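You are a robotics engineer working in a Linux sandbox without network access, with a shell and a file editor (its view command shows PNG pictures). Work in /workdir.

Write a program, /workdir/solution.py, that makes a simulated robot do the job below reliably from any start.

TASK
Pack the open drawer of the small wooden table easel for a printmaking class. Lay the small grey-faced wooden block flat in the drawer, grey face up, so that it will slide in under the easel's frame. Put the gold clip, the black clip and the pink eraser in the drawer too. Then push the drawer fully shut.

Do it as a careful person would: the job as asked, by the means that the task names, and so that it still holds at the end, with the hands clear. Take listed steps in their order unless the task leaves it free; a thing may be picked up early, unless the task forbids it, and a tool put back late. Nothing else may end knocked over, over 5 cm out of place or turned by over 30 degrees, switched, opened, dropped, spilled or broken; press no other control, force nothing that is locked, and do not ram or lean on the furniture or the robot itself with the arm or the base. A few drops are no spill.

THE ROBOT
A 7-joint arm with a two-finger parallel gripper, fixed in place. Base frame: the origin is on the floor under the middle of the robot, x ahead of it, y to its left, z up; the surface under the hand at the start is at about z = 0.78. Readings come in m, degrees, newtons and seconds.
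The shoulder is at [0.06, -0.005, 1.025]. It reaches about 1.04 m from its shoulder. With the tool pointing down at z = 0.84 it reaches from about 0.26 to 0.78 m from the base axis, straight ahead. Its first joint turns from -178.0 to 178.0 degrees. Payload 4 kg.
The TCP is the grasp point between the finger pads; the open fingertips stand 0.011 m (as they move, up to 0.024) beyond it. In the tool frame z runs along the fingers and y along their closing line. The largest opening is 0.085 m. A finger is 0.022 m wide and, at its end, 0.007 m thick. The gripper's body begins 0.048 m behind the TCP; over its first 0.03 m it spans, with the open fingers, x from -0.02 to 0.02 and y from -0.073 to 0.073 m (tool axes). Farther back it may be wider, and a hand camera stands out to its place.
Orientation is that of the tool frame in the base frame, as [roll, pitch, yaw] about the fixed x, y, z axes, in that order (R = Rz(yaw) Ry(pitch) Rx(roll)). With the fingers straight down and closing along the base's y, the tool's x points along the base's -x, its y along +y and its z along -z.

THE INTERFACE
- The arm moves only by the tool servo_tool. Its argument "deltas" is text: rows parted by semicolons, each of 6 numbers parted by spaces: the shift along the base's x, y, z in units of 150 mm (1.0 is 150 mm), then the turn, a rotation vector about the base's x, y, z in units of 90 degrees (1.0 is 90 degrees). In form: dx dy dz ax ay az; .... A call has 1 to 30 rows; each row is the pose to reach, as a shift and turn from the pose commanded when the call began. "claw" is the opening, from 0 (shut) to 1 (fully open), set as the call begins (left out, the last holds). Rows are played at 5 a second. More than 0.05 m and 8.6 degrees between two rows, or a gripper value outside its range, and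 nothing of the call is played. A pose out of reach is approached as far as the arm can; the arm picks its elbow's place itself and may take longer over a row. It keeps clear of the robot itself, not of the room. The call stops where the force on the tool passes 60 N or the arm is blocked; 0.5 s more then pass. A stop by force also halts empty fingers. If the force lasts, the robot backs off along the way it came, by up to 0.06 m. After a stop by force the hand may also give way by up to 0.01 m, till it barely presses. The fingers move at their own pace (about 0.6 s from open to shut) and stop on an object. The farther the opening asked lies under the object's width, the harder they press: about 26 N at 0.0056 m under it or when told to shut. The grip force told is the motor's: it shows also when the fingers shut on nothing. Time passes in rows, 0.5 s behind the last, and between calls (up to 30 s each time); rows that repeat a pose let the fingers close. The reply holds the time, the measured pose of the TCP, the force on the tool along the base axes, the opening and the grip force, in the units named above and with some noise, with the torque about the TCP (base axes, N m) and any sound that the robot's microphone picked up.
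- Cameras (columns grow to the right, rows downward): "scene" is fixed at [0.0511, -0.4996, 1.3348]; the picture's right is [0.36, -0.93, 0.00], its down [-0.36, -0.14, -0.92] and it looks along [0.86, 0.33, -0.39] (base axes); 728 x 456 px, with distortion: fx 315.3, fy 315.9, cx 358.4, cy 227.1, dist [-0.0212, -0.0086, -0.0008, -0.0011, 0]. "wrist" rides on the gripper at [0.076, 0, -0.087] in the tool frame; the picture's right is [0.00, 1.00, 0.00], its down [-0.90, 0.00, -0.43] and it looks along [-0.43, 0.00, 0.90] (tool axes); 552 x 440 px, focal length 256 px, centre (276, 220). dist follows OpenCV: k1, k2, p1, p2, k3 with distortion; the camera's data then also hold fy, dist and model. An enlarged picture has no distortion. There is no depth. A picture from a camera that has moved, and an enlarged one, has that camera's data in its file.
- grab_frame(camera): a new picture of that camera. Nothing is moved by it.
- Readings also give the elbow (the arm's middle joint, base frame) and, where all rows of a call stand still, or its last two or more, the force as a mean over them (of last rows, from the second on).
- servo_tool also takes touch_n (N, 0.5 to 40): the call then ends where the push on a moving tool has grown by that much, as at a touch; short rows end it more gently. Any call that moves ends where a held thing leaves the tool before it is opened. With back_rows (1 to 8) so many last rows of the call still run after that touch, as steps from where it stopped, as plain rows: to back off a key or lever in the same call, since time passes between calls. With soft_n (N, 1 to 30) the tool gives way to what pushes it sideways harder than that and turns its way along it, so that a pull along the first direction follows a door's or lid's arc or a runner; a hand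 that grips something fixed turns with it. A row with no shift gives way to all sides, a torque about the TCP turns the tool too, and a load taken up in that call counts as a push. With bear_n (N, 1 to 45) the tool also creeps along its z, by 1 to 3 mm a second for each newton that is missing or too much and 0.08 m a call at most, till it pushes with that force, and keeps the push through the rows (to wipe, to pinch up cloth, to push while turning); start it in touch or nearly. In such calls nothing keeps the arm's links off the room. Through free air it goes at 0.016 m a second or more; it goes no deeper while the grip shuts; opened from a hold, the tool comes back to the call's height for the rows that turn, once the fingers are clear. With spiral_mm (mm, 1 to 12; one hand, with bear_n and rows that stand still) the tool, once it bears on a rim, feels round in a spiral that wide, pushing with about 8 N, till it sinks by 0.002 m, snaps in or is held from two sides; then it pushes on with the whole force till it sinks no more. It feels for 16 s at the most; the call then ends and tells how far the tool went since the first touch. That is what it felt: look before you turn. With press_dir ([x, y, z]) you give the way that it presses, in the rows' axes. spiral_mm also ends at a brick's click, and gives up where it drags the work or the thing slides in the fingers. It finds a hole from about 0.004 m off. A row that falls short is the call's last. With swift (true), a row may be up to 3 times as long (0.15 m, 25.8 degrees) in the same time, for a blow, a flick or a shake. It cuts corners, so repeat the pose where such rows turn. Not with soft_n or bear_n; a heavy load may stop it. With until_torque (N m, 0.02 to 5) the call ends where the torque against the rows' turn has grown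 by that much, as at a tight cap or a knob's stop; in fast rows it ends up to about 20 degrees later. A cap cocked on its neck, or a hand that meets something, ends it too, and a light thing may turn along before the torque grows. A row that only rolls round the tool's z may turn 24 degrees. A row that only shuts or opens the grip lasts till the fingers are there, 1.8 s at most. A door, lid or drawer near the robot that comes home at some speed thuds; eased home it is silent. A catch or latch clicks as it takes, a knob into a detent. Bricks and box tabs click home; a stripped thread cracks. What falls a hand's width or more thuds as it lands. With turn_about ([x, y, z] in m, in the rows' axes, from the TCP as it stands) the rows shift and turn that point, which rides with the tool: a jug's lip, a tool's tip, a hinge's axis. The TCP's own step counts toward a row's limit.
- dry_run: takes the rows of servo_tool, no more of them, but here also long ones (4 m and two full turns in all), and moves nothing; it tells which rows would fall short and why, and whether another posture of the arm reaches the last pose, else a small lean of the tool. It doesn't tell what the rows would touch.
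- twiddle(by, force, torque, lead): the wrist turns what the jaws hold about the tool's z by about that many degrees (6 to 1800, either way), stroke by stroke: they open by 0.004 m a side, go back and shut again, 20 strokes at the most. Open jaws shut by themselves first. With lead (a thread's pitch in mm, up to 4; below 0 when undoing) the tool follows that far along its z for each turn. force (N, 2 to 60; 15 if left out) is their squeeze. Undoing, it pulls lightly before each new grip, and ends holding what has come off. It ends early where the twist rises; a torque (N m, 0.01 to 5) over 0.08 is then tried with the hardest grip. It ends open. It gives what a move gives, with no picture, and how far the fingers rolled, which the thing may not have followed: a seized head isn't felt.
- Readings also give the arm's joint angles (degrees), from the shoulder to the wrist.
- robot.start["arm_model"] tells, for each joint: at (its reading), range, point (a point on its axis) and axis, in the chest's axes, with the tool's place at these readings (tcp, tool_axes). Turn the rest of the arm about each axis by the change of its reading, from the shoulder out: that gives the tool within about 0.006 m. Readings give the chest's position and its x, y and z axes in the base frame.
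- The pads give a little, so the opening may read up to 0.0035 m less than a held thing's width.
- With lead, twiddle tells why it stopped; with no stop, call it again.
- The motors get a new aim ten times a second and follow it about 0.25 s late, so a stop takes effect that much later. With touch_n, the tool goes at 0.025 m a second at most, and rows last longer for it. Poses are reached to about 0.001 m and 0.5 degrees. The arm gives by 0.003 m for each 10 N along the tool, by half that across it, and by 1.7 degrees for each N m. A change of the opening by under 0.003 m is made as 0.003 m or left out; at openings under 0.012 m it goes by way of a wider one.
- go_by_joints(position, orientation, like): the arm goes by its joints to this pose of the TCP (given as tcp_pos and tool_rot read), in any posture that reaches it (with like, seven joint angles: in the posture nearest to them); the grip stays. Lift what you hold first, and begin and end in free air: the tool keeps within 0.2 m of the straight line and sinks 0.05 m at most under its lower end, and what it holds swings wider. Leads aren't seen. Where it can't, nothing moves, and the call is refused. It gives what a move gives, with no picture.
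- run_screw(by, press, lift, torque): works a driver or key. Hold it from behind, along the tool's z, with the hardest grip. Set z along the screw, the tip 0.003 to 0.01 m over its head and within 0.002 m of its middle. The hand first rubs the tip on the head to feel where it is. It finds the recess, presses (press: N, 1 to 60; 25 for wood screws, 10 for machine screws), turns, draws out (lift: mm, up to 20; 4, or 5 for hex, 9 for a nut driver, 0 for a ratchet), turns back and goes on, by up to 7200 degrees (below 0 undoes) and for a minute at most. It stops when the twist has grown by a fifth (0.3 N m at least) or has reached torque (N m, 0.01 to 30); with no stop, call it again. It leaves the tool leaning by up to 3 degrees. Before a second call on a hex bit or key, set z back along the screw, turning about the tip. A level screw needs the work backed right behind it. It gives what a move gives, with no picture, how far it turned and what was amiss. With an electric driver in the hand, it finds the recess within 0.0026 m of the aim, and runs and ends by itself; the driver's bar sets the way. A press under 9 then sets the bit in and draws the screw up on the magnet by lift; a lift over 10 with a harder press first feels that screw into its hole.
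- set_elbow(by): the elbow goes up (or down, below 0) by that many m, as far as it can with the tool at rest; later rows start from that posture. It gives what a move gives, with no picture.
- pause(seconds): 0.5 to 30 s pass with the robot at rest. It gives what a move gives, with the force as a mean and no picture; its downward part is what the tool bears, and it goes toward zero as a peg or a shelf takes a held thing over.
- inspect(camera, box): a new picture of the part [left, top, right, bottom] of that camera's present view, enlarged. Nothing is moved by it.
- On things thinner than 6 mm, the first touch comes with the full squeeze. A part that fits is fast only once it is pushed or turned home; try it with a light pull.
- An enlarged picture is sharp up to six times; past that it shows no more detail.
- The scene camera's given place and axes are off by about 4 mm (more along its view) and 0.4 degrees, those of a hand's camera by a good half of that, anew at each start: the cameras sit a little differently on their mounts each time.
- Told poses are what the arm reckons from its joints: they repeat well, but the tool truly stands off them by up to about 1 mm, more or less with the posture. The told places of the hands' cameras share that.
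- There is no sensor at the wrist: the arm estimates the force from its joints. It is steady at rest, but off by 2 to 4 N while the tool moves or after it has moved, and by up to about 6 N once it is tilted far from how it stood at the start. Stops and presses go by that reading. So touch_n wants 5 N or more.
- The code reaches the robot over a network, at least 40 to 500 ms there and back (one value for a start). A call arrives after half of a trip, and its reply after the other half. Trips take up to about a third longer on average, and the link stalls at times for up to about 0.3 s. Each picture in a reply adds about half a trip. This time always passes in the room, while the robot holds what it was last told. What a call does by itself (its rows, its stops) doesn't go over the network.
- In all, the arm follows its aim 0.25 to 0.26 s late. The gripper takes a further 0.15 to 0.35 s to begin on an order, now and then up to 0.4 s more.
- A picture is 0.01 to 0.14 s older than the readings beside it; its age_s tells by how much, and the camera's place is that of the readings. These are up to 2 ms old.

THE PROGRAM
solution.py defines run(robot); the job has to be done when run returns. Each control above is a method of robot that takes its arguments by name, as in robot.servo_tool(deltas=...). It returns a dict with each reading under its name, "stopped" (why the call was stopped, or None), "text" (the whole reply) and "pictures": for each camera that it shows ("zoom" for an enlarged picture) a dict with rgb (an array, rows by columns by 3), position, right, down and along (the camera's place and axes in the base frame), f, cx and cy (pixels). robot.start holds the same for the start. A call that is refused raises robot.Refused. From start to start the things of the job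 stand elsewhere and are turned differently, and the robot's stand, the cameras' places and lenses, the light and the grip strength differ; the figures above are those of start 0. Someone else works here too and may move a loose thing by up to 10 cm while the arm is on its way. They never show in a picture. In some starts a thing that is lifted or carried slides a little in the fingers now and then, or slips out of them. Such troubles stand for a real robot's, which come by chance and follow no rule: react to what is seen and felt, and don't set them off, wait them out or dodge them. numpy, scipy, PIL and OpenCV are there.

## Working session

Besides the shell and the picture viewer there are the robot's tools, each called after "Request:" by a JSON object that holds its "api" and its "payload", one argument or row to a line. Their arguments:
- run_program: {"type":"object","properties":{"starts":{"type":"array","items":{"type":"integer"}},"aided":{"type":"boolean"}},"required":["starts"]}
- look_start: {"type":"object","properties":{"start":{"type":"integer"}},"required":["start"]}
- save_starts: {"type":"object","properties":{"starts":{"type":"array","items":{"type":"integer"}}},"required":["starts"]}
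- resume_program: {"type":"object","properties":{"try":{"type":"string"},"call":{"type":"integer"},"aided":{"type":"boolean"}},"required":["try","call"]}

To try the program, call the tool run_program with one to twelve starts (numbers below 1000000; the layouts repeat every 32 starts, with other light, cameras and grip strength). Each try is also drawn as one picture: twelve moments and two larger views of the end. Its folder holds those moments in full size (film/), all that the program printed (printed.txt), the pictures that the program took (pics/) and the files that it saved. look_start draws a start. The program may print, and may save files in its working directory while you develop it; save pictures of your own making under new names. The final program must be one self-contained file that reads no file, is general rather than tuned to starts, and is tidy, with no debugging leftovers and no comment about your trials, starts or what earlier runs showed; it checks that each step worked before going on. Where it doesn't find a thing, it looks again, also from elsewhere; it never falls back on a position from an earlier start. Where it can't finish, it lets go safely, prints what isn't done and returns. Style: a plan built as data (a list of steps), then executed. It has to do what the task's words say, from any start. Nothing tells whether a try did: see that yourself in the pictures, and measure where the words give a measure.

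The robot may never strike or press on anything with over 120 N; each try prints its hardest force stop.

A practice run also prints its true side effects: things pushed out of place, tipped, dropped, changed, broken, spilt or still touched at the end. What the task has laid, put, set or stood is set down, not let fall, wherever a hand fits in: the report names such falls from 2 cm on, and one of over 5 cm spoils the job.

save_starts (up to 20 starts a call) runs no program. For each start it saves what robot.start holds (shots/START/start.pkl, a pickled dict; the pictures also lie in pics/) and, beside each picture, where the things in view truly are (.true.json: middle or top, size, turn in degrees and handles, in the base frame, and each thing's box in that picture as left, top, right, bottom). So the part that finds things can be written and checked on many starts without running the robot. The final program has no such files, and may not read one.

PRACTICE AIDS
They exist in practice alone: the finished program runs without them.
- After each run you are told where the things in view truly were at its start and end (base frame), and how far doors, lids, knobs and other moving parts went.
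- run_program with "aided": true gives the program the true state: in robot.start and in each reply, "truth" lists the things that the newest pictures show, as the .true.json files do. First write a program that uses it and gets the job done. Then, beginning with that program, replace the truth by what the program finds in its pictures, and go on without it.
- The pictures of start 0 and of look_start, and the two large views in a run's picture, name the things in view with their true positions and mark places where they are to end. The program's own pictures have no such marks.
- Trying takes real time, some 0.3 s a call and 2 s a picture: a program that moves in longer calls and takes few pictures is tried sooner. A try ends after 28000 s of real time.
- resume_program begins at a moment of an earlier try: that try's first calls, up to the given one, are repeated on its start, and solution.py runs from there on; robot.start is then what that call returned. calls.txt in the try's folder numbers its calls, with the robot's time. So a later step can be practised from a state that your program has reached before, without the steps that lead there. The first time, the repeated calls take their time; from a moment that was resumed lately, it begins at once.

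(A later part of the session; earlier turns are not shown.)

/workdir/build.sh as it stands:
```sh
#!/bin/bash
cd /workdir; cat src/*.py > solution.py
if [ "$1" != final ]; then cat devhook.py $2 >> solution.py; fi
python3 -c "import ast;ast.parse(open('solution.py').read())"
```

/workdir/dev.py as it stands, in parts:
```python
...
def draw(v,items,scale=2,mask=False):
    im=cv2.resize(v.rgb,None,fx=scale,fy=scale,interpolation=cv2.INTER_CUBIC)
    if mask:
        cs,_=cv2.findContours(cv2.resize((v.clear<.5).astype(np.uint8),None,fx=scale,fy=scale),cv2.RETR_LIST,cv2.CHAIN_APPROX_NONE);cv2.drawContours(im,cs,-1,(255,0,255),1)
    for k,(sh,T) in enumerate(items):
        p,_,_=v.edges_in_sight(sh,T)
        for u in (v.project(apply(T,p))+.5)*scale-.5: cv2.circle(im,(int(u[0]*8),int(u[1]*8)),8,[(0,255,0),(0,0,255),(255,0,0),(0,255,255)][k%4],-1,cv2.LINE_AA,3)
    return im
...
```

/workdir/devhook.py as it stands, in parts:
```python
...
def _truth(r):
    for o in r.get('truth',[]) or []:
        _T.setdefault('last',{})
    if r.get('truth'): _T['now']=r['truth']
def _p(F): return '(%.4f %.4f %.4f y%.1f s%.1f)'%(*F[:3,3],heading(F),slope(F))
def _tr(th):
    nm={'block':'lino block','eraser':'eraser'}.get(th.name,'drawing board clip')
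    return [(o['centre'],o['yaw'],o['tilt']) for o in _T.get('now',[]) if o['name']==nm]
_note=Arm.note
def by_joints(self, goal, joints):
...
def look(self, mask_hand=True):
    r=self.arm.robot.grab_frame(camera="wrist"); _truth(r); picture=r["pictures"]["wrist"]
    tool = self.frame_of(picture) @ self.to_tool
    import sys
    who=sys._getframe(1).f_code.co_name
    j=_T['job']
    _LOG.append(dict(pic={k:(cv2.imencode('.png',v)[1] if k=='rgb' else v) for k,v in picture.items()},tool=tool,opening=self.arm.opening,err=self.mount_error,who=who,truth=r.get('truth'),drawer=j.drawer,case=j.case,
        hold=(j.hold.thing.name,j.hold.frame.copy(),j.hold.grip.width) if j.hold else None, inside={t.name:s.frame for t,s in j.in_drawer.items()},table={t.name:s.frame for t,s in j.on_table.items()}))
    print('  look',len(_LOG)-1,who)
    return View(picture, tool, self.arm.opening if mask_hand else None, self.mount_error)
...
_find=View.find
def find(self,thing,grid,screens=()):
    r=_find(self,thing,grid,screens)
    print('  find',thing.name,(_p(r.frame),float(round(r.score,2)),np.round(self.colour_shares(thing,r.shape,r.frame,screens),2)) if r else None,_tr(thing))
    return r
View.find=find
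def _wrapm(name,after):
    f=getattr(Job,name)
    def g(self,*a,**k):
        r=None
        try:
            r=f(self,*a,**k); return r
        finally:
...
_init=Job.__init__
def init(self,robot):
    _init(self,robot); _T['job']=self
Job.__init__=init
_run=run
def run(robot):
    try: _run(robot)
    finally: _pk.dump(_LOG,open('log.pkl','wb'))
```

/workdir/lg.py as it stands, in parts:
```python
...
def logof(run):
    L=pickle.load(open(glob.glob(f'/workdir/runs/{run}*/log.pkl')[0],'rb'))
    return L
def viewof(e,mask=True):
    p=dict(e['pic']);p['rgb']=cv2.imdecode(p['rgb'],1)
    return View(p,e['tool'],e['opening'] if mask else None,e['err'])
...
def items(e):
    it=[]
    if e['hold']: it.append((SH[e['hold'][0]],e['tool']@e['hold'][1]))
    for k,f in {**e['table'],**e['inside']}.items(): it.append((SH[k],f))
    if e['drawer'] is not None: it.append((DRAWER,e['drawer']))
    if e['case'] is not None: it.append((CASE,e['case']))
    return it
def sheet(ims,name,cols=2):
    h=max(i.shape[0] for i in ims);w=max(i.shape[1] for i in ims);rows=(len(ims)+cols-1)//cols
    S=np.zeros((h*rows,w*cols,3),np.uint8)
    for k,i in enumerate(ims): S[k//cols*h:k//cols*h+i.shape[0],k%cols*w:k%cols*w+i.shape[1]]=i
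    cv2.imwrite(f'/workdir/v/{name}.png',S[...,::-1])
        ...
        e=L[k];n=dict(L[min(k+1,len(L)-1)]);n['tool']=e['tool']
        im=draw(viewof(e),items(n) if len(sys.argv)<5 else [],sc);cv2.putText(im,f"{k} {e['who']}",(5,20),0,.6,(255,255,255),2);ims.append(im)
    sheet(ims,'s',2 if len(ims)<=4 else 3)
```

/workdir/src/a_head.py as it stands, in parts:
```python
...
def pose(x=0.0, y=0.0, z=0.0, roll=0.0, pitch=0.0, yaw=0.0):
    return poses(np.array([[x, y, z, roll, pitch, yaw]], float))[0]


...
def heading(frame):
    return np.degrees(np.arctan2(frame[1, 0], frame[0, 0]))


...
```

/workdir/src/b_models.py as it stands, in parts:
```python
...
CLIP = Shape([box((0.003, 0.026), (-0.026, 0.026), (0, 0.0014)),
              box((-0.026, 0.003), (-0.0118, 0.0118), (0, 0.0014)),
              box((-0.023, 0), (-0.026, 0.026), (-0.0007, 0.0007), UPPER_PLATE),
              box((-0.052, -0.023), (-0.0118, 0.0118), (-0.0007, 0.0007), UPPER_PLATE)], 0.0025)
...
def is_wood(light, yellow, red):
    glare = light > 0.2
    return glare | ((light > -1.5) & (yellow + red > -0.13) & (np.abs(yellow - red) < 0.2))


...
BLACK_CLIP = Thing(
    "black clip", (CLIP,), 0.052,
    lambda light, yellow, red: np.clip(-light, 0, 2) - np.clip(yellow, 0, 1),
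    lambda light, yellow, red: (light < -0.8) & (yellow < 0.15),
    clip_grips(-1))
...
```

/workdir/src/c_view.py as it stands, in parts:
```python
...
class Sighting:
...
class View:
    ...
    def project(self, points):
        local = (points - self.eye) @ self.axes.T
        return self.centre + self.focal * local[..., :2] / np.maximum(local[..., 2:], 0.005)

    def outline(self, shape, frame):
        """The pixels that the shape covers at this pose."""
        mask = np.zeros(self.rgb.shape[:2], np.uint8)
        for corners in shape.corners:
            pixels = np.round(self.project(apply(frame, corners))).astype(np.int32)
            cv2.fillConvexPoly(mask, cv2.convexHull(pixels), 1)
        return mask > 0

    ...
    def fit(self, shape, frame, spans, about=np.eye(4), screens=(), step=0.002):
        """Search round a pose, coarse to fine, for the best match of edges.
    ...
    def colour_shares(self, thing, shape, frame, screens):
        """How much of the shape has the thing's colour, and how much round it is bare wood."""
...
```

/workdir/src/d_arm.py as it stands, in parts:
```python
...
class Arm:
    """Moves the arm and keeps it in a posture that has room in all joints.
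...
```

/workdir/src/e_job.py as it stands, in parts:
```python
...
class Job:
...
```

```bash
cd /workdir && grep -v "^   mv.*\] $" runs/009_start0/printed.txt | cut -c1-200 | sed -n 18,72p; python3 - <<'E'
from lg import *
A=logof('009_start0');B=logof('009_start1')
print([(k,e['who'][:9]) for k,e in enumerate(A)]);print([(k,e['who'][:9]) for k,e in enumerate(B)])
E
```

```text
Done: measure the drawer
  choose_grasp (0.075, array([180.,  25.,  -0.]))
  look 4 spot_on_table
  find block ('(0.5907 -0.0443 0.7800 y45.2 s0.0)', 0.32, array([0.8, 1. ])) [([0.593, -0.043, 0.789], -135.0, 0)]
  look 5 spot_on_table
  find block ('(0.5904 -0.0450 0.7800 y45.5 s0.0)', 0.26, array([0.71, 1.  ])) [([0.593, -0.043, 0.789], -135.0, 0)]
  look 6 measure_hold
  measure_hold ('(0.5334 -0.0137 0.8170 y-179.9 s1.7)', 'slope', 1.8, array([-0.0113, -0.0002,  0.0309]), [([0.531, -0.014, 0.828], 0.0, 2)])
  choose_spot (array([0.078 , 0.    , 0.0203]), 'gap', np.float64(0.1123))
  look 7 measure_hold
  measure_hold ('(0.8104 -0.0144 0.8137 y-179.9 s0.3)', 'slope', 2.0, array([-0.0107,  0.0001,  0.03  ]), [([0.809, -0.015, 0.824], 0.0, 0)])
  look 8 view_drawer
  view_drawer ('(0.7161 -0.0144 0.7800 y0.0 s0.0)', True, [([[0.715, -0.015, 0.798]], 0.11)])
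  find block ('(0.8096 -0.0138 0.7910 y-0.3 s0.0)', 0.39, array([0.87, 0.93])) [([0.809, -0.014, 0.8], 0.0, 0)]
  withdraw 0.11250084746051159
Done: lay the block flat in the drawer
  choose_grasp (0.0236, array([180.,  25.,  -0.]))
  look 9 spot_on_table
  find gold clip ('(0.3850 0.5897 0.7800 y-134.6 s0.0)', 0.39, array([0.93, 1.  ])) [([0.386, 0.588, 0.785], -45.0, 0)]
  look 10 spot_on_table
  find gold clip ('(0.3855 0.5895 0.7800 y-134.8 s0.0)', 0.47, array([0.95, 1.  ])) [([0.386, 0.588, 0.785], -45.0, 0)]
  look 11 measure_hold
  measure_hold ('(0.5032 -0.0147 0.8207 y179.8 s1.3)', 'slope', 1.2, array([0.0149, 0.    , 0.0265]), [([0.502, -0.015, 0.825], -90.0, 0)])
  choose_spot (array([0.066 , 0.072 , 0.0197]), 'gap', np.float64(0.1125))
   mv t=129 (0.6161 -0.0044 0.8484) err 0.8mm 0.2d w=0.0000 F=[1.2, 0.3, 0.0] q=[29, 39, 44, 111, 108, -28, 64] NOT stopped in row 7: the held thing left the tool; the commanded pose is now the measur
The gold clip slipped out of the fingers; trying again
  withdraw 0.11250084746051159
  look 12 spot_on_table
  find gold clip ('(0.6239 -0.0019 0.7800 y-178.2 s0.0)', 0.35, array([0.86, 1.  ])) [([0.622, -0.003, 0.785], -88.0, 0), ([0.441, 0.139, 0.785], -30.0, 0)]
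  choose_grasp (0.0236, array([180.,  25.,  -0.]))
  look 13 spot_on_table
  find gold clip ('(0.6221 -0.0022 0.7800 y-177.0 s0.0)', 0.52, array([0.94, 1.  ])) [([0.622, -0.003, 0.785], -88.0, 0)]
  look 14 spot_on_table
  find gold clip ('(0.6245 -0.0022 0.7800 y-177.0 s0.0)', 0.51, array([0.92, 1.  ])) [([0.622, -0.003, 0.785], -88.0, 0)]
  look 15 measure_hold
  measure_hold ('(0.5017 -0.0142 0.8200 y179.8 s0.9)', 'slope', 1.0, array([0.0167, 0.    , 0.0261]), [([0.5, -0.014, 0.825], -90.0, 0)])
  choose_spot (array([0.066 , 0.072 , 0.0201]), 'gap', np.float64(0.1125))
  look 16 measure_hold
  measure_hold ('(0.7655 0.0581 0.8190 y179.9 s1.1)', 'slope', 2.2, array([0.0182, 0.    , 0.0247]), [([0.765, 0.057, 0.823], -90.0, 1)])
  look 17 view_drawer
  view_drawer ('(0.7161 -0.0141 0.7800 y-0.1 s0.0)', True, [([[0.715, -0.015, 0.798]], 0.11)])
  find gold clip ('(0.7669 0.0586 0.7910 y180.0 s0.0)', 0.32, array([0.97, 0.91])) [([0.767, 0.057, 0.796], -90.0, 0)]
  withdraw 0.11250057246545264
Done: put the gold clip in the drawer
  choose_grasp (0.0236, array([180.,  25., 180.]))
  look 18 spot_on_table
  find black clip None [([0.767, 0.057, 0.796], -90.0, 0), ([0.441, 0.139, 0.785], -30.0, 0)]
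The black clip is not where it was; trying again
  withdraw 0.11250057246545264
  look 19 spot_on_table
  find black clip ('(0.4400 0.1406 0.7800 y-119.1 s0.0)', 0.44, array([0.89, 1.  ])) [([0.767, 0.057, 0.796], -90.0, 0), ([0.441, 0.139, 0.785], -30.0, 0)]
  choose_grasp (0.0236, array([180.,  25., 180.]))
  look 20 spot_on_table
  find black clip None [([0.767, 0.057, 0.796], -90.0, 0), ([0.441, 0.139, 0.785], -30.0, 0)]
The black clip is not where it was; trying again
[(0, 'calibrate'), (1, 'survey'), (2, 'survey'), (3, 'view_draw'), (4, 'spot_on_t'), (5, 'spot_on_t'), (6, 'measure_h'), (7, 'measure_h'), (8, 'view_draw'), (9, 'spot_on_t'), (10, 'spot_on_t'), (11, 'measure_h'), (12, 'spot_on_t'), (13, 'spot_on_t'), (14, 'spot_on_t'), (15, 'measure_h'), (16, 'measure_h'), (17, 'view_draw'), (18, 'spot_on_t'), (19, 'spot_on_t'), (20, 'spot_on_t'), (21, 'spot_on_t'), (22, 'spot_on_t'), (23, 'spot_on_t'), (24, 'spot_on_t'), (25, 'spot_on_t'), (26, 'spot_on_t'), (27, 'spot_on_t'), (28, 'spot_on_t')]
[(0, 'calibrate'), (1, 'survey'), (2, 'survey'), (3, 'survey'), (4, 'survey'), (5, 'survey'), (6, 'survey'), (7, 'view_draw'), (8, 'spot_on_t'), (9, 'spot_on_t'), (10, 'measure_h'), (11, 'measure_h'), (12, 'view_draw'), (13, 'spot_on_t'), (14, 'spot_on_t'), (15, 'measure_h'), (16, 'measure_h'), (17, 'view_draw'), (18, 'spot_on_t'), (19, 'spot_on_t'), (20, 'spot_on_t'), (21, 'spot_on_t'), (22, 'spot_on_t'), (23, 'spot_on_t'), (24, 'spot_on_t'), (25, 'spot_on_t'), (26, 'spot_on_t')]
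```

```bash
cd /workdir && python3 - <<'E'
from lg import *
A=logof('009_start0');B=logof('009_start1')
ims=[]
for L,k in ((A,7),(A,10),(A,11),(A,16),(A,17),(A,18),(B,23),(B,24),(B,25)):
    e=L[k];im=viewof(e).rgb.copy();cv2.putText(im,f"{k} {e['who']}",(5,20),0,.6,(255,255,255),2);ims.append(im)
sheet(ims,'s',3)
E
```

```text
(no output)
```

View /workdir/v/s.png

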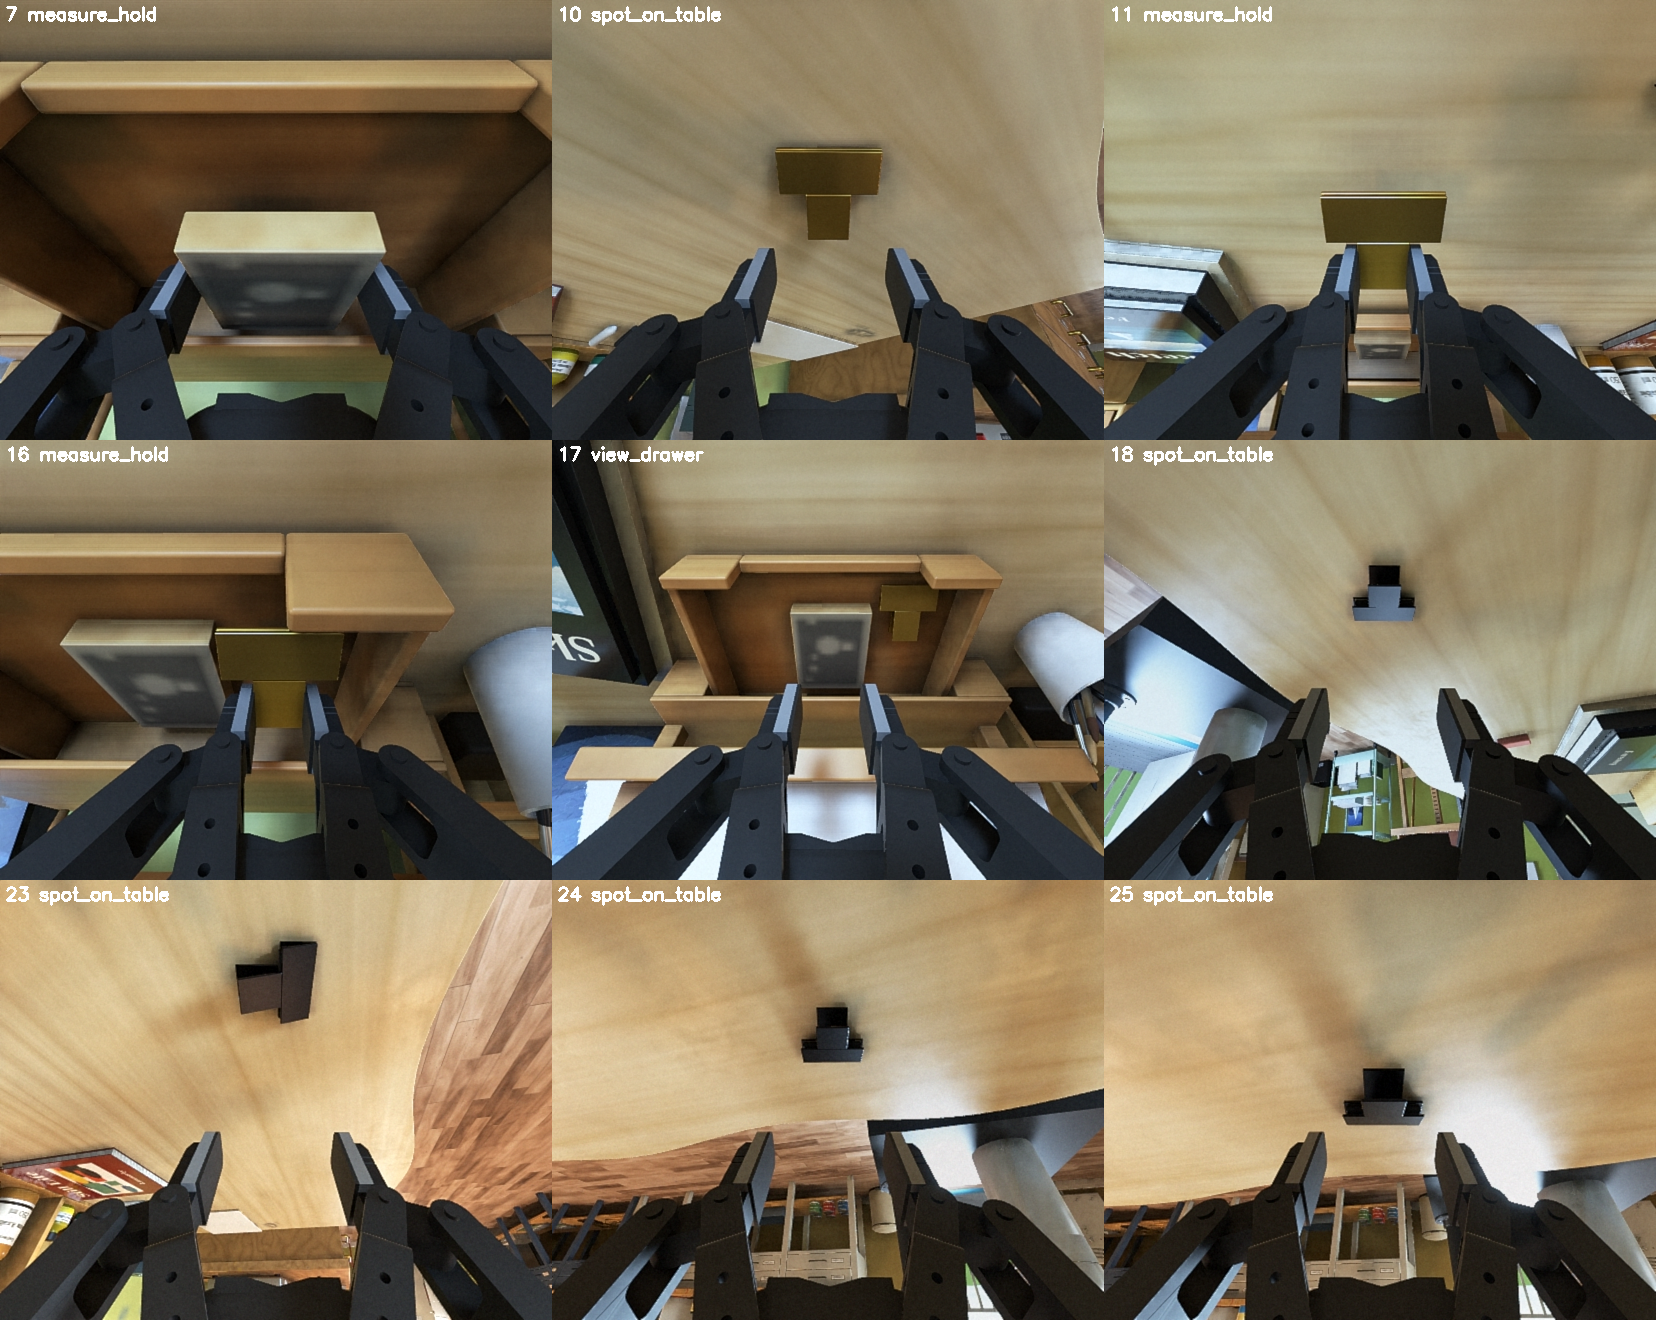

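```bash
cd /workdir && python3 - <<'E'
from lg import *
A=logof('009_start0');B=logof('009_start1')
ims=[]
for L,k,p in ((A,18,(.441,.139,-120)),(B,24,(.393,.221,167)),(B,25,(.393,.221,167)),(B,23,(.393,.221,167))):
    v=viewof(L[k]);f,s,sh=v.fit(CLIP,pose(p[0],p[1],.78,yaw=p[2]),(.004,.004,0,0,0,3))
    print(f[:3,3],heading(f),s,sh,v.colour_shares(BLACK_CLIP,CLIP,f,()))
    o=v.outline(CLIP,f);print(np.percentile(v.colours[o],[10,30,50,70,90],axis=0).T)
    c=v.project(f[:3,3]).astype(int)*6
    for it in ([],[(CLIP,f)]):
        im=draw(v,it,6);ims.append(im[max(c[1]-220,0):c[1]+200,c[0]-300:c[0]+300])
sheet(ims,'s',2)
E
```

```text
[0.44   0.1373 0.78  ] -119.39682022031407 0.495669788285563 1.0 [np.float64(0.3801980198019802), np.float64(0.9996603260869565)]
[[-2.7762 -1.9852 -0.4153 -0.3063 -0.2282]
 [-0.3689 -0.3578 -0.3425 -0.1808 -0.0074]
 [-0.2148 -0.2014 -0.1798 -0.027   0.0907]]
[0.3895 0.2236 0.78  ] 165.79364044062814 0.40913604374375806 1.0 [np.float64(0.9069298952457695), np.float64(0.8120300751879699)]
[[-2.7924 -2.0587 -1.4284 -1.221  -0.8788]
 [-0.3967 -0.3576 -0.311  -0.229  -0.0443]
 [-0.25   -0.2028 -0.1322 -0.0936  0.0219]]
[0.3894 0.2241 0.78  ] 166.39682022031405 0.4356972773179147 1.0 [np.float64(0.8301827347195967), np.float64(0.6864277958740499)]
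[[-2.9695 -2.5252 -1.807  -0.9783 -0.7279]
 [-0.37   -0.2853 -0.2646 -0.1905 -0.064 ]
 [-0.2102 -0.1302 -0.1149 -0.0488  0.0332]]
[0.3932 0.224  0.78  ] 166.39682022031405 0.4774276225497835 1.0 [np.float64(0.9654667224780242), np.float64(0.9263646922183507)]
[[-2.4516 -1.2841 -1.1976 -1.0888 -1.0126]
 [-0.287  -0.2309 -0.1924 -0.1576 -0.0744]
 [-0.0716 -0.0096  0.0294  0.0583  0.0954]]
```

View /workdir/v/s.png

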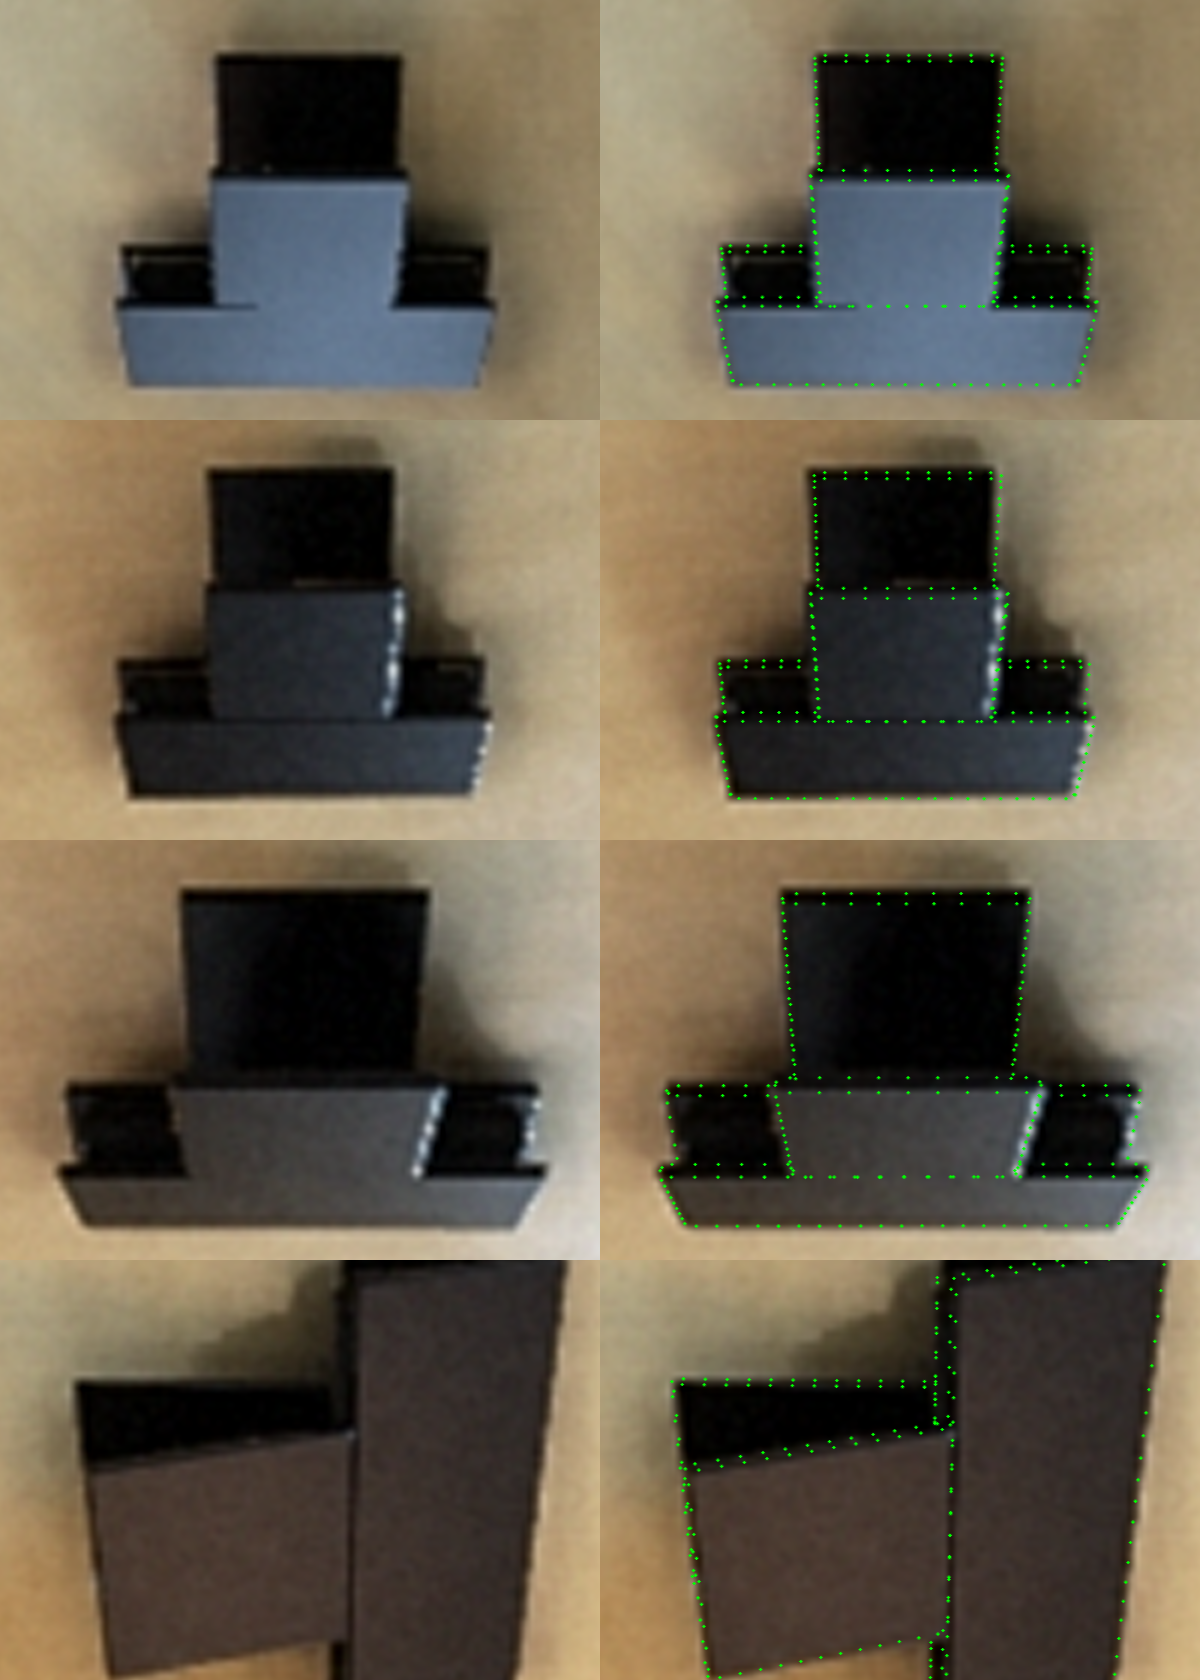

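```bash
cd /workdir && python3 - <<'E'
s=open('src/b_models.py').read()
s=s.replace("""    lambda light, yellow, red: (light < -0.8) & (yellow < 0.15),""","""    lambda light, yellow, red: (light < -0.8) & (yellow < 0.15) | (light < 0) & (yellow + red < -0.35),""")
s=s.replace("""    glare = light > 0.2
""","""    glare = light + 0.35 * (yellow + red) > -0.05
""").replace("""    return glare | ((light > -1.5) & (yellow + red > -0.13) & (np.abs(yellow - red) < 0.2))""",
"""    return (glare | (light > -1.5) & (yellow + red > -0.13)) & (np.abs(yellow - red) < 0.2) | (light > 0.2)""")
open('src/b_models.py','w').write(s)
s=open('devhook.py').read()
s=s.replace("""    r=_find(self,thing,grid,screens)
""","""    r=_find(self,thing,grid,screens)
    t=_true_frame(thing)
    if t is not None and _FALLBACK:
        g=grid.reshape(-1,3)
        if np.linalg.norm(g-t[:3,3],axis=1).min()<0.006:
            f,e,sh=self.fit(thing.shapes[0],t,(.004,.004,0,0,0,3),screens=screens)
            if sh>0.9 and np.linalg.norm(self.eye-t[:3,3])<0.3 and (r is None or np.linalg.norm(r.frame[:3,3]-f[:3,3])>0.006):
                print('  FALLBACK',thing.name,_p(f),round(e,2),np.round(self.colour_shares(thing,thing.shapes[0],f,screens),2),'instead of',r and _p(r.frame))
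                r=Sighting(thing.shapes[0],f,e)
""")
s=s.replace("_note=Arm.note","""_FALLBACK=True
def _track(truth):
    P=_T.setdefault('pos',{})
    clips=[o for o in truth if o['name']=='drawing board clip']
    for o in truth:
        if o['name']=='lino block': P['block']=o
        if o['name']=='eraser': P['eraser']=o
    if len(clips)==2: P['gold clip'],P['black clip']=clips
    elif len(clips)==1:
        j=_T.get('job'); o=clips[0]
        d={k:np.linalg.norm(np.subtract(P[k]['centre'],o['centre'])) if k in P else 0.12 for k in ('gold clip','black clip')}
        k=min(d,key=d.get)
        if d[k]>0.003 and j is not None and _T.get('cur') in d: k=_T['cur']
        P[k]=o
    _T['fresh']={k:o for k,o in P.items() if any(o is t for t in truth)}
def _true_frame(thing):
    o=_T.get('fresh',{}).get(thing.name)
    if o is None or o['tilt']>3: return None
    h={'block':.0092,'eraser':.006}.get(thing.name,.005)
    z=o['centre'][2]-h
    for lv in (.78,.791,.81):
        if abs(z-lv)<.002: z=lv
    return pose(*o['centre'][:2],z,yaw=o['yaw']-(90 if 'clip' in thing.name else 0))
_pack=Job.pack
def pack(self,thing):
    _T['cur']=thing.name; _pack(self,thing)
Job.pack=pack
PLAN=[(a,pack if b is _pack else b,c) for a,b,c in PLAN]
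_note=Arm.note""")
s=s.replace("    if r.get('truth'): _T['now']=r['truth']","    if r.get('truth'): _T['now']=r['truth']; _track(r['truth'])")
s=s.replace("""    nm={'block':'lino block','eraser':'eraser'}.get(th.name,'drawing board clip')
    return [(o['centre'],o['yaw'],o['tilt']) for o in _T.get('now',[]) if o['name']==nm]""","""    o=_T.get('fresh',{}).get(th.name)
    return o and (o['centre'],o['yaw'],o['tilt'])""")
s=s.replace("truth=r.get('truth'),","truth=r.get('truth'),fresh=dict(_T.get('fresh',{})),cur=_T.get('cur'),")
s=s.replace("    _init(self,robot); _T['job']=self","    _truth(robot.start); _init(self,robot); _T['job']=self")
s=s.replace("""    try: _run(robot)
    finally: _pk.dump(_LOG,open('log.pkl','wb'))""","""    import io,contextlib,traceback
    buf=io.StringIO()
    try:
        with contextlib.redirect_stdout(buf): _run(robot)
    finally:
        _pk.dump(_LOG,open('log.pkl','wb')); open('log.txt','w').write(buf.getvalue())
        for l in buf.getvalue().split('\\n'):
            if l and (not l.startswith((' ','Done')) or 'FALLBACK' in l or l.startswith('Done: push')): print(l[:110])""")
open('devhook.py','w').write(s)
E
./build.sh
```

```text
(no output)
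```

Request:
{"api": "run_program", "payload": {
  "starts": [0,1,2],
  "aided": true
}}

```text
start 0: the program ran to its end; ended at 341 s after 143 calls; force stops 0; side effects: none; picture: runs/010_start0/film.png
truly, at the start (base frame, m): lino block middle [0.593, -0.043, 0.789], turned -135.0 degrees; table easel drawer compartment top [0.805, -0.015, 0.791], turned -90.0 degrees; drawing board clip middle [0.386, 0.588, 0.785], turned -45.0 degrees; drawing board clip middle [0.441, 0.139, 0.785], turned -30.0 degrees; eraser middle [0.489, -0.226, 0.786], turned -178.0 degrees; table easel drawer middle [0.809, -0.015, 0.802], slid to 0.11 (shut 0.0, open 0.12); sketchbook middle [0.709, -0.288, 0.818], turned -101.0 degrees; desk second upper drawer middle [0.435, -0.318, 0.717], slid to 0.0 (shut 0.0, open 0.336); board clip jaw middle [0.438, 0.134, 0.791], turned to -0.0 degrees (shut 0.0, open 28.0); art book middle [0.704, -0.286, 0.803], turned -103.0 degrees; sketchbook middle [0.707, -0.286, 0.786], turned -101.0 degrees
truly, at the end (base frame, m): lino block middle [0.92, -0.015, 0.8], turned 0.0 degrees; table easel drawer compartment top [0.915, -0.015, 0.791], turned -90.0 degrees; drawing board clip middle [0.879, 0.057, 0.796], turned -90.0 degrees; drawing board clip middle [0.903, -0.086, 0.796], turned 90.0 degrees; eraser middle [0.855, -0.014, 0.797], turned -90.0 degrees; table easel drawer middle [0.919, -0.015, 0.802], slid to 0.0 (shut 0.0, open 0.12); round brush middle [0.782, 0.211, 0.861], turned 145.0 degrees; board clip jaw middle [0.872, 0.057, 0.801], turned to -0.0 degrees (shut 0.0, open 28.0); table easel middle [0.914, -0.015, 0.99], turned -90.0 degrees; round brush middle [0.783, 0.231, 0.859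], turned 168.0 degrees; canvas panel middle [0.899, -0.003, 1.041], turned -90.0 degrees; sketchbook middle [0.709, -0.288, 0.818], turned -101.0 degrees; art book middle [0.704, -0.286, 0.803], turned -103.0 degrees; brush cup middle [0.805, 0.22, 0.826], turned 180.0 degrees; sketchbook middle [0.707, -0.286, 0.786], turned -101.0 degrees; board clip jaw middle [0.91, -0.086, 0.801], turned to -0.0 degrees (shut 0.0, open 28.0)
truly, parts that move: table easel drawer slides from 0 (shut) to 120 (open) mm: 110 at the start, -0 to 110 on the way, 0 at the end; desk second upper drawer slides from 0 (shut) to 336 (open) mm: 0 at the start, 0 to 0 on the way, 0 at the end; board clip jaw turns from 0 (shut) to 28 (open) degrees: -0 at the start, -0 to -0 on the way, -0 at the end; board clip jaw turns from 0 (shut) to 28 (open) degrees: -0 at the start, -0 to -0 on the way, -0 at the end; desk first upper drawer slides from 0 (shut) to 336 (open) mm: 0 at the start, 0 to 0 on the way, 0 at the end; board clip jaw turns from 0 (shut) to 28 (open) degrees: -0 at the start, -0 to -0 on the way, -0 at the end; desk first lower drawer slides from 0 (shut) to 336 (open) mm: 0 at the start, 0 to 0 on the way, 0 at the end; desk second lower drawer slides from 0 (shut) to 336 (open) mm: 0 at the start, 0 to 0 on the way, 0 at the end
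The black clip slipped out of the fingers; trying again
Done: push the drawer shut

start 1: the program ran to its end; ended at 322 s after 140 calls; force stops 0; side effects: none; picture: runs/010_start1/film.png
truly, at the start (base frame, m): lino block middle [0.547, 0.016, 0.789], turned 88.0 degrees; table easel drawer compartment top [0.805, 0.035, 0.791], turned -90.0 degrees; drawing board clip middle [0.411, 0.496, 0.785], turned 70.0 degrees; drawing board clip middle [0.393, 0.221, 0.785], turned -103.0 degrees; eraser middle [0.286, -0.261, 0.786], turned 6.0 degrees; table easel drawer middle [0.809, 0.035, 0.802], slid to 0.11 (shut 0.0, open 0.12); desk second upper drawer middle [0.435, -0.268, 0.717], slid to 0.0 (shut 0.0, open 0.336); sketchbook middle [0.709, -0.238, 0.818], turned -101.0 degrees; art book middle [0.704, -0.236, 0.803], turned -103.0 degrees; sketchbook middle [0.707, -0.236, 0.786], turned -101.0 degrees; desk second lower drawer middle [0.435, -0.268, 0.652], slid to 0.0 (shut 0.0, open 0.336); board clip jaw middle [0.387, 0.223, 0.791], turned to -0.0 degrees (shut 0.0, open 28.0)
truly, at the end (base frame, m): lino block middle [0.919, 0.034, 0.8], turned 0.0 degrees; table easel drawer compartment top [0.916, 0.035, 0.791], turned -90.0 degrees; drawing board clip middle [0.904, -0.037, 0.796], turned 90.0 degrees; eraser middle [0.851, 0.035, 0.797], turned -91.0 degrees; table easel drawer middle [0.919, 0.035, 0.802], slid to 0.0 (shut 0.0, open 0.12); board clip jaw middle [0.87, 0.105, 0.801], turned to -0.0 degrees (shut 0.0, open 28.0); round brush middle [0.8, 0.246, 0.855], turned -179.0 degrees; round brush middle [0.782, 0.261, 0.861], turned 145.0 degrees; round brush middle [0.793, 0.252, 0.852], turned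 -169.0 degrees; table easel middle [0.915, 0.035, 0.99], turned -90.0 degrees; round brush middle [0.783, 0.281, 0.859], turned 168.0 degrees; canvas panel middle [0.9, 0.047, 1.041], turned -90.0 degrees; sketchbook middle [0.709, -0.238, 0.818], turned -101.0 degrees; round brush middle [0.823, 0.257, 0.854], turned 162.0 degrees; art book middle [0.704, -0.236, 0.803], turned -103.0 degrees; round brush middle [0.793, 0.289, 0.855], turned 159.0 degrees
truly, parts that move: table easel drawer slides from 0 (shut) to 120 (open) mm: 110 at the start, 0 to 110 on the way, 0 at the end; desk second upper drawer slides from 0 (shut) to 336 (open) mm: 0 at the start, 0 to 0 on the way, 0 at the end; desk second lower drawer slides from 0 (shut) to 336 (open) mm: 0 at the start, 0 to 0 on the way, 0 at the end; board clip jaw turns from 0 (shut) to 28 (open) degrees: -0 at the start, -0 to -0 on the way, -0 at the end; board clip jaw turns from 0 (shut) to 28 (open) degrees: -0 at the start, -0 to -0 on the way, -0 at the end; board clip jaw turns from 0 (shut) to 28 (open) degrees: -0 at the start, -0 to -0 on the way, -0 at the end; desk first upper drawer slides from 0 (shut) to 336 (open) mm: 0 at the start, 0 to 0 on the way, 0 at the end; desk first lower drawer slides from 0 (shut) to 336 (open) mm: 0 at the start, 0 to 0 on the way, 0 at the end
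The gold clip lies elsewhere than expected; trying again
  FALLBACK black clip (0.3902 0.2234 0.7800 y165.8 s0.0) 0.43 [0.95 0.9 ] instead of (0.2321 0.1883 0.7800 y-7
  FALLBACK gold clip (0.7660 0.1065 0.7910 y178.4 s0.0) 0.41 [0.95 0.79] instead of None
Done: push the drawer shut

start 2: the program ran to its end; ended at 330 s after 159 calls; force stops 0; side effects: none; picture: runs/010_start2/film.png
truly, at the start (base frame, m): lino block middle [0.36, 0.091, 0.789], turned -160.0 degrees; table easel drawer compartment top [0.805, 0.035, 0.791], turned -90.0 degrees; drawing board clip middle [0.368, 0.387, 0.785], turned 0.0 degrees; drawing board clip middle [0.574, 0.289, 0.785], turned -174.0 degrees; eraser middle [0.411, -0.276, 0.786], turned -138.0 degrees; table easel drawer middle [0.809, 0.035, 0.802], slid to 0.11 (shut 0.0, open 0.12)
truly, at the end (base frame, m): lino block middle [0.922, 0.034, 0.8], turned 0.0 degrees; table easel drawer compartment top [0.915, 0.035, 0.791], turned -90.0 degrees; drawing board clip middle [0.905, -0.037, 0.796], turned 90.0 degrees; eraser middle [0.855, 0.034, 0.797], turned -90.0 degrees; table easel drawer middle [0.919, 0.035, 0.802], slid to 0.0 (shut 0.0, open 0.12); round brush middle [0.8, 0.246, 0.855], turned -179.0 degrees; round brush middle [0.782, 0.261, 0.861], turned 145.0 degrees; board clip jaw middle [0.872, 0.105, 0.801], turned to -0.0 degrees (shut 0.0, open 28.0); round brush middle [0.793, 0.252, 0.852], turned -169.0 degrees; table easel middle [0.914, 0.035, 0.99], turned -90.0 degrees; round brush middle [0.783, 0.281, 0.859], turned 168.0 degrees; canvas panel middle [0.899, 0.047, 1.041], turned -90.0 degrees; sketchbook middle [0.709, -0.238, 0.818], turned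 -101.0 degrees; round brush middle [0.823, 0.257, 0.854], turned 162.0 degrees; art book middle [0.704, -0.236, 0.803], turned -103.0 degrees; sketchbook middle [0.707, -0.236, 0.786], turned -101.0 degrees
truly, parts that move: table easel drawer slides from 0 (shut) to 120 (open) mm: 110 at the start, -0 to 110 on the way, 0 at the end; board clip jaw turns from 0 (shut) to 28 (open) degrees: -0 at the start, -0 to -0 on the way, -0 at the end; board clip jaw turns from 0 (shut) to 28 (open) degrees: -0 at the start, -0 to -0 on the way, -0 at the end; board clip jaw turns from 0 (shut) to 28 (open) degrees: -0 at the start, -0 to -0 on the way, -0 at the end; desk first upper drawer slides from 0 (shut) to 336 (open) mm: 0 at the start, 0 to 0 on the way, 0 at the end; desk first lower drawer slides from 0 (shut) to 336 (open) mm: 0 at the start, 0 to 0 on the way, 0 at the end; desk second upper drawer slides from 0 (shut) to 336 (open) mm: 0 at the start, 0 to 0 on the way, 0 at the end; desk second lower drawer slides from 0 (shut) to 336 (open) mm: 0 at the start, 0 to 0 on the way, 0 at the end
The block slipped out of the fingers; trying again
The gold clip slipped out of the fingers; trying again
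Done: push the drawer shut
```

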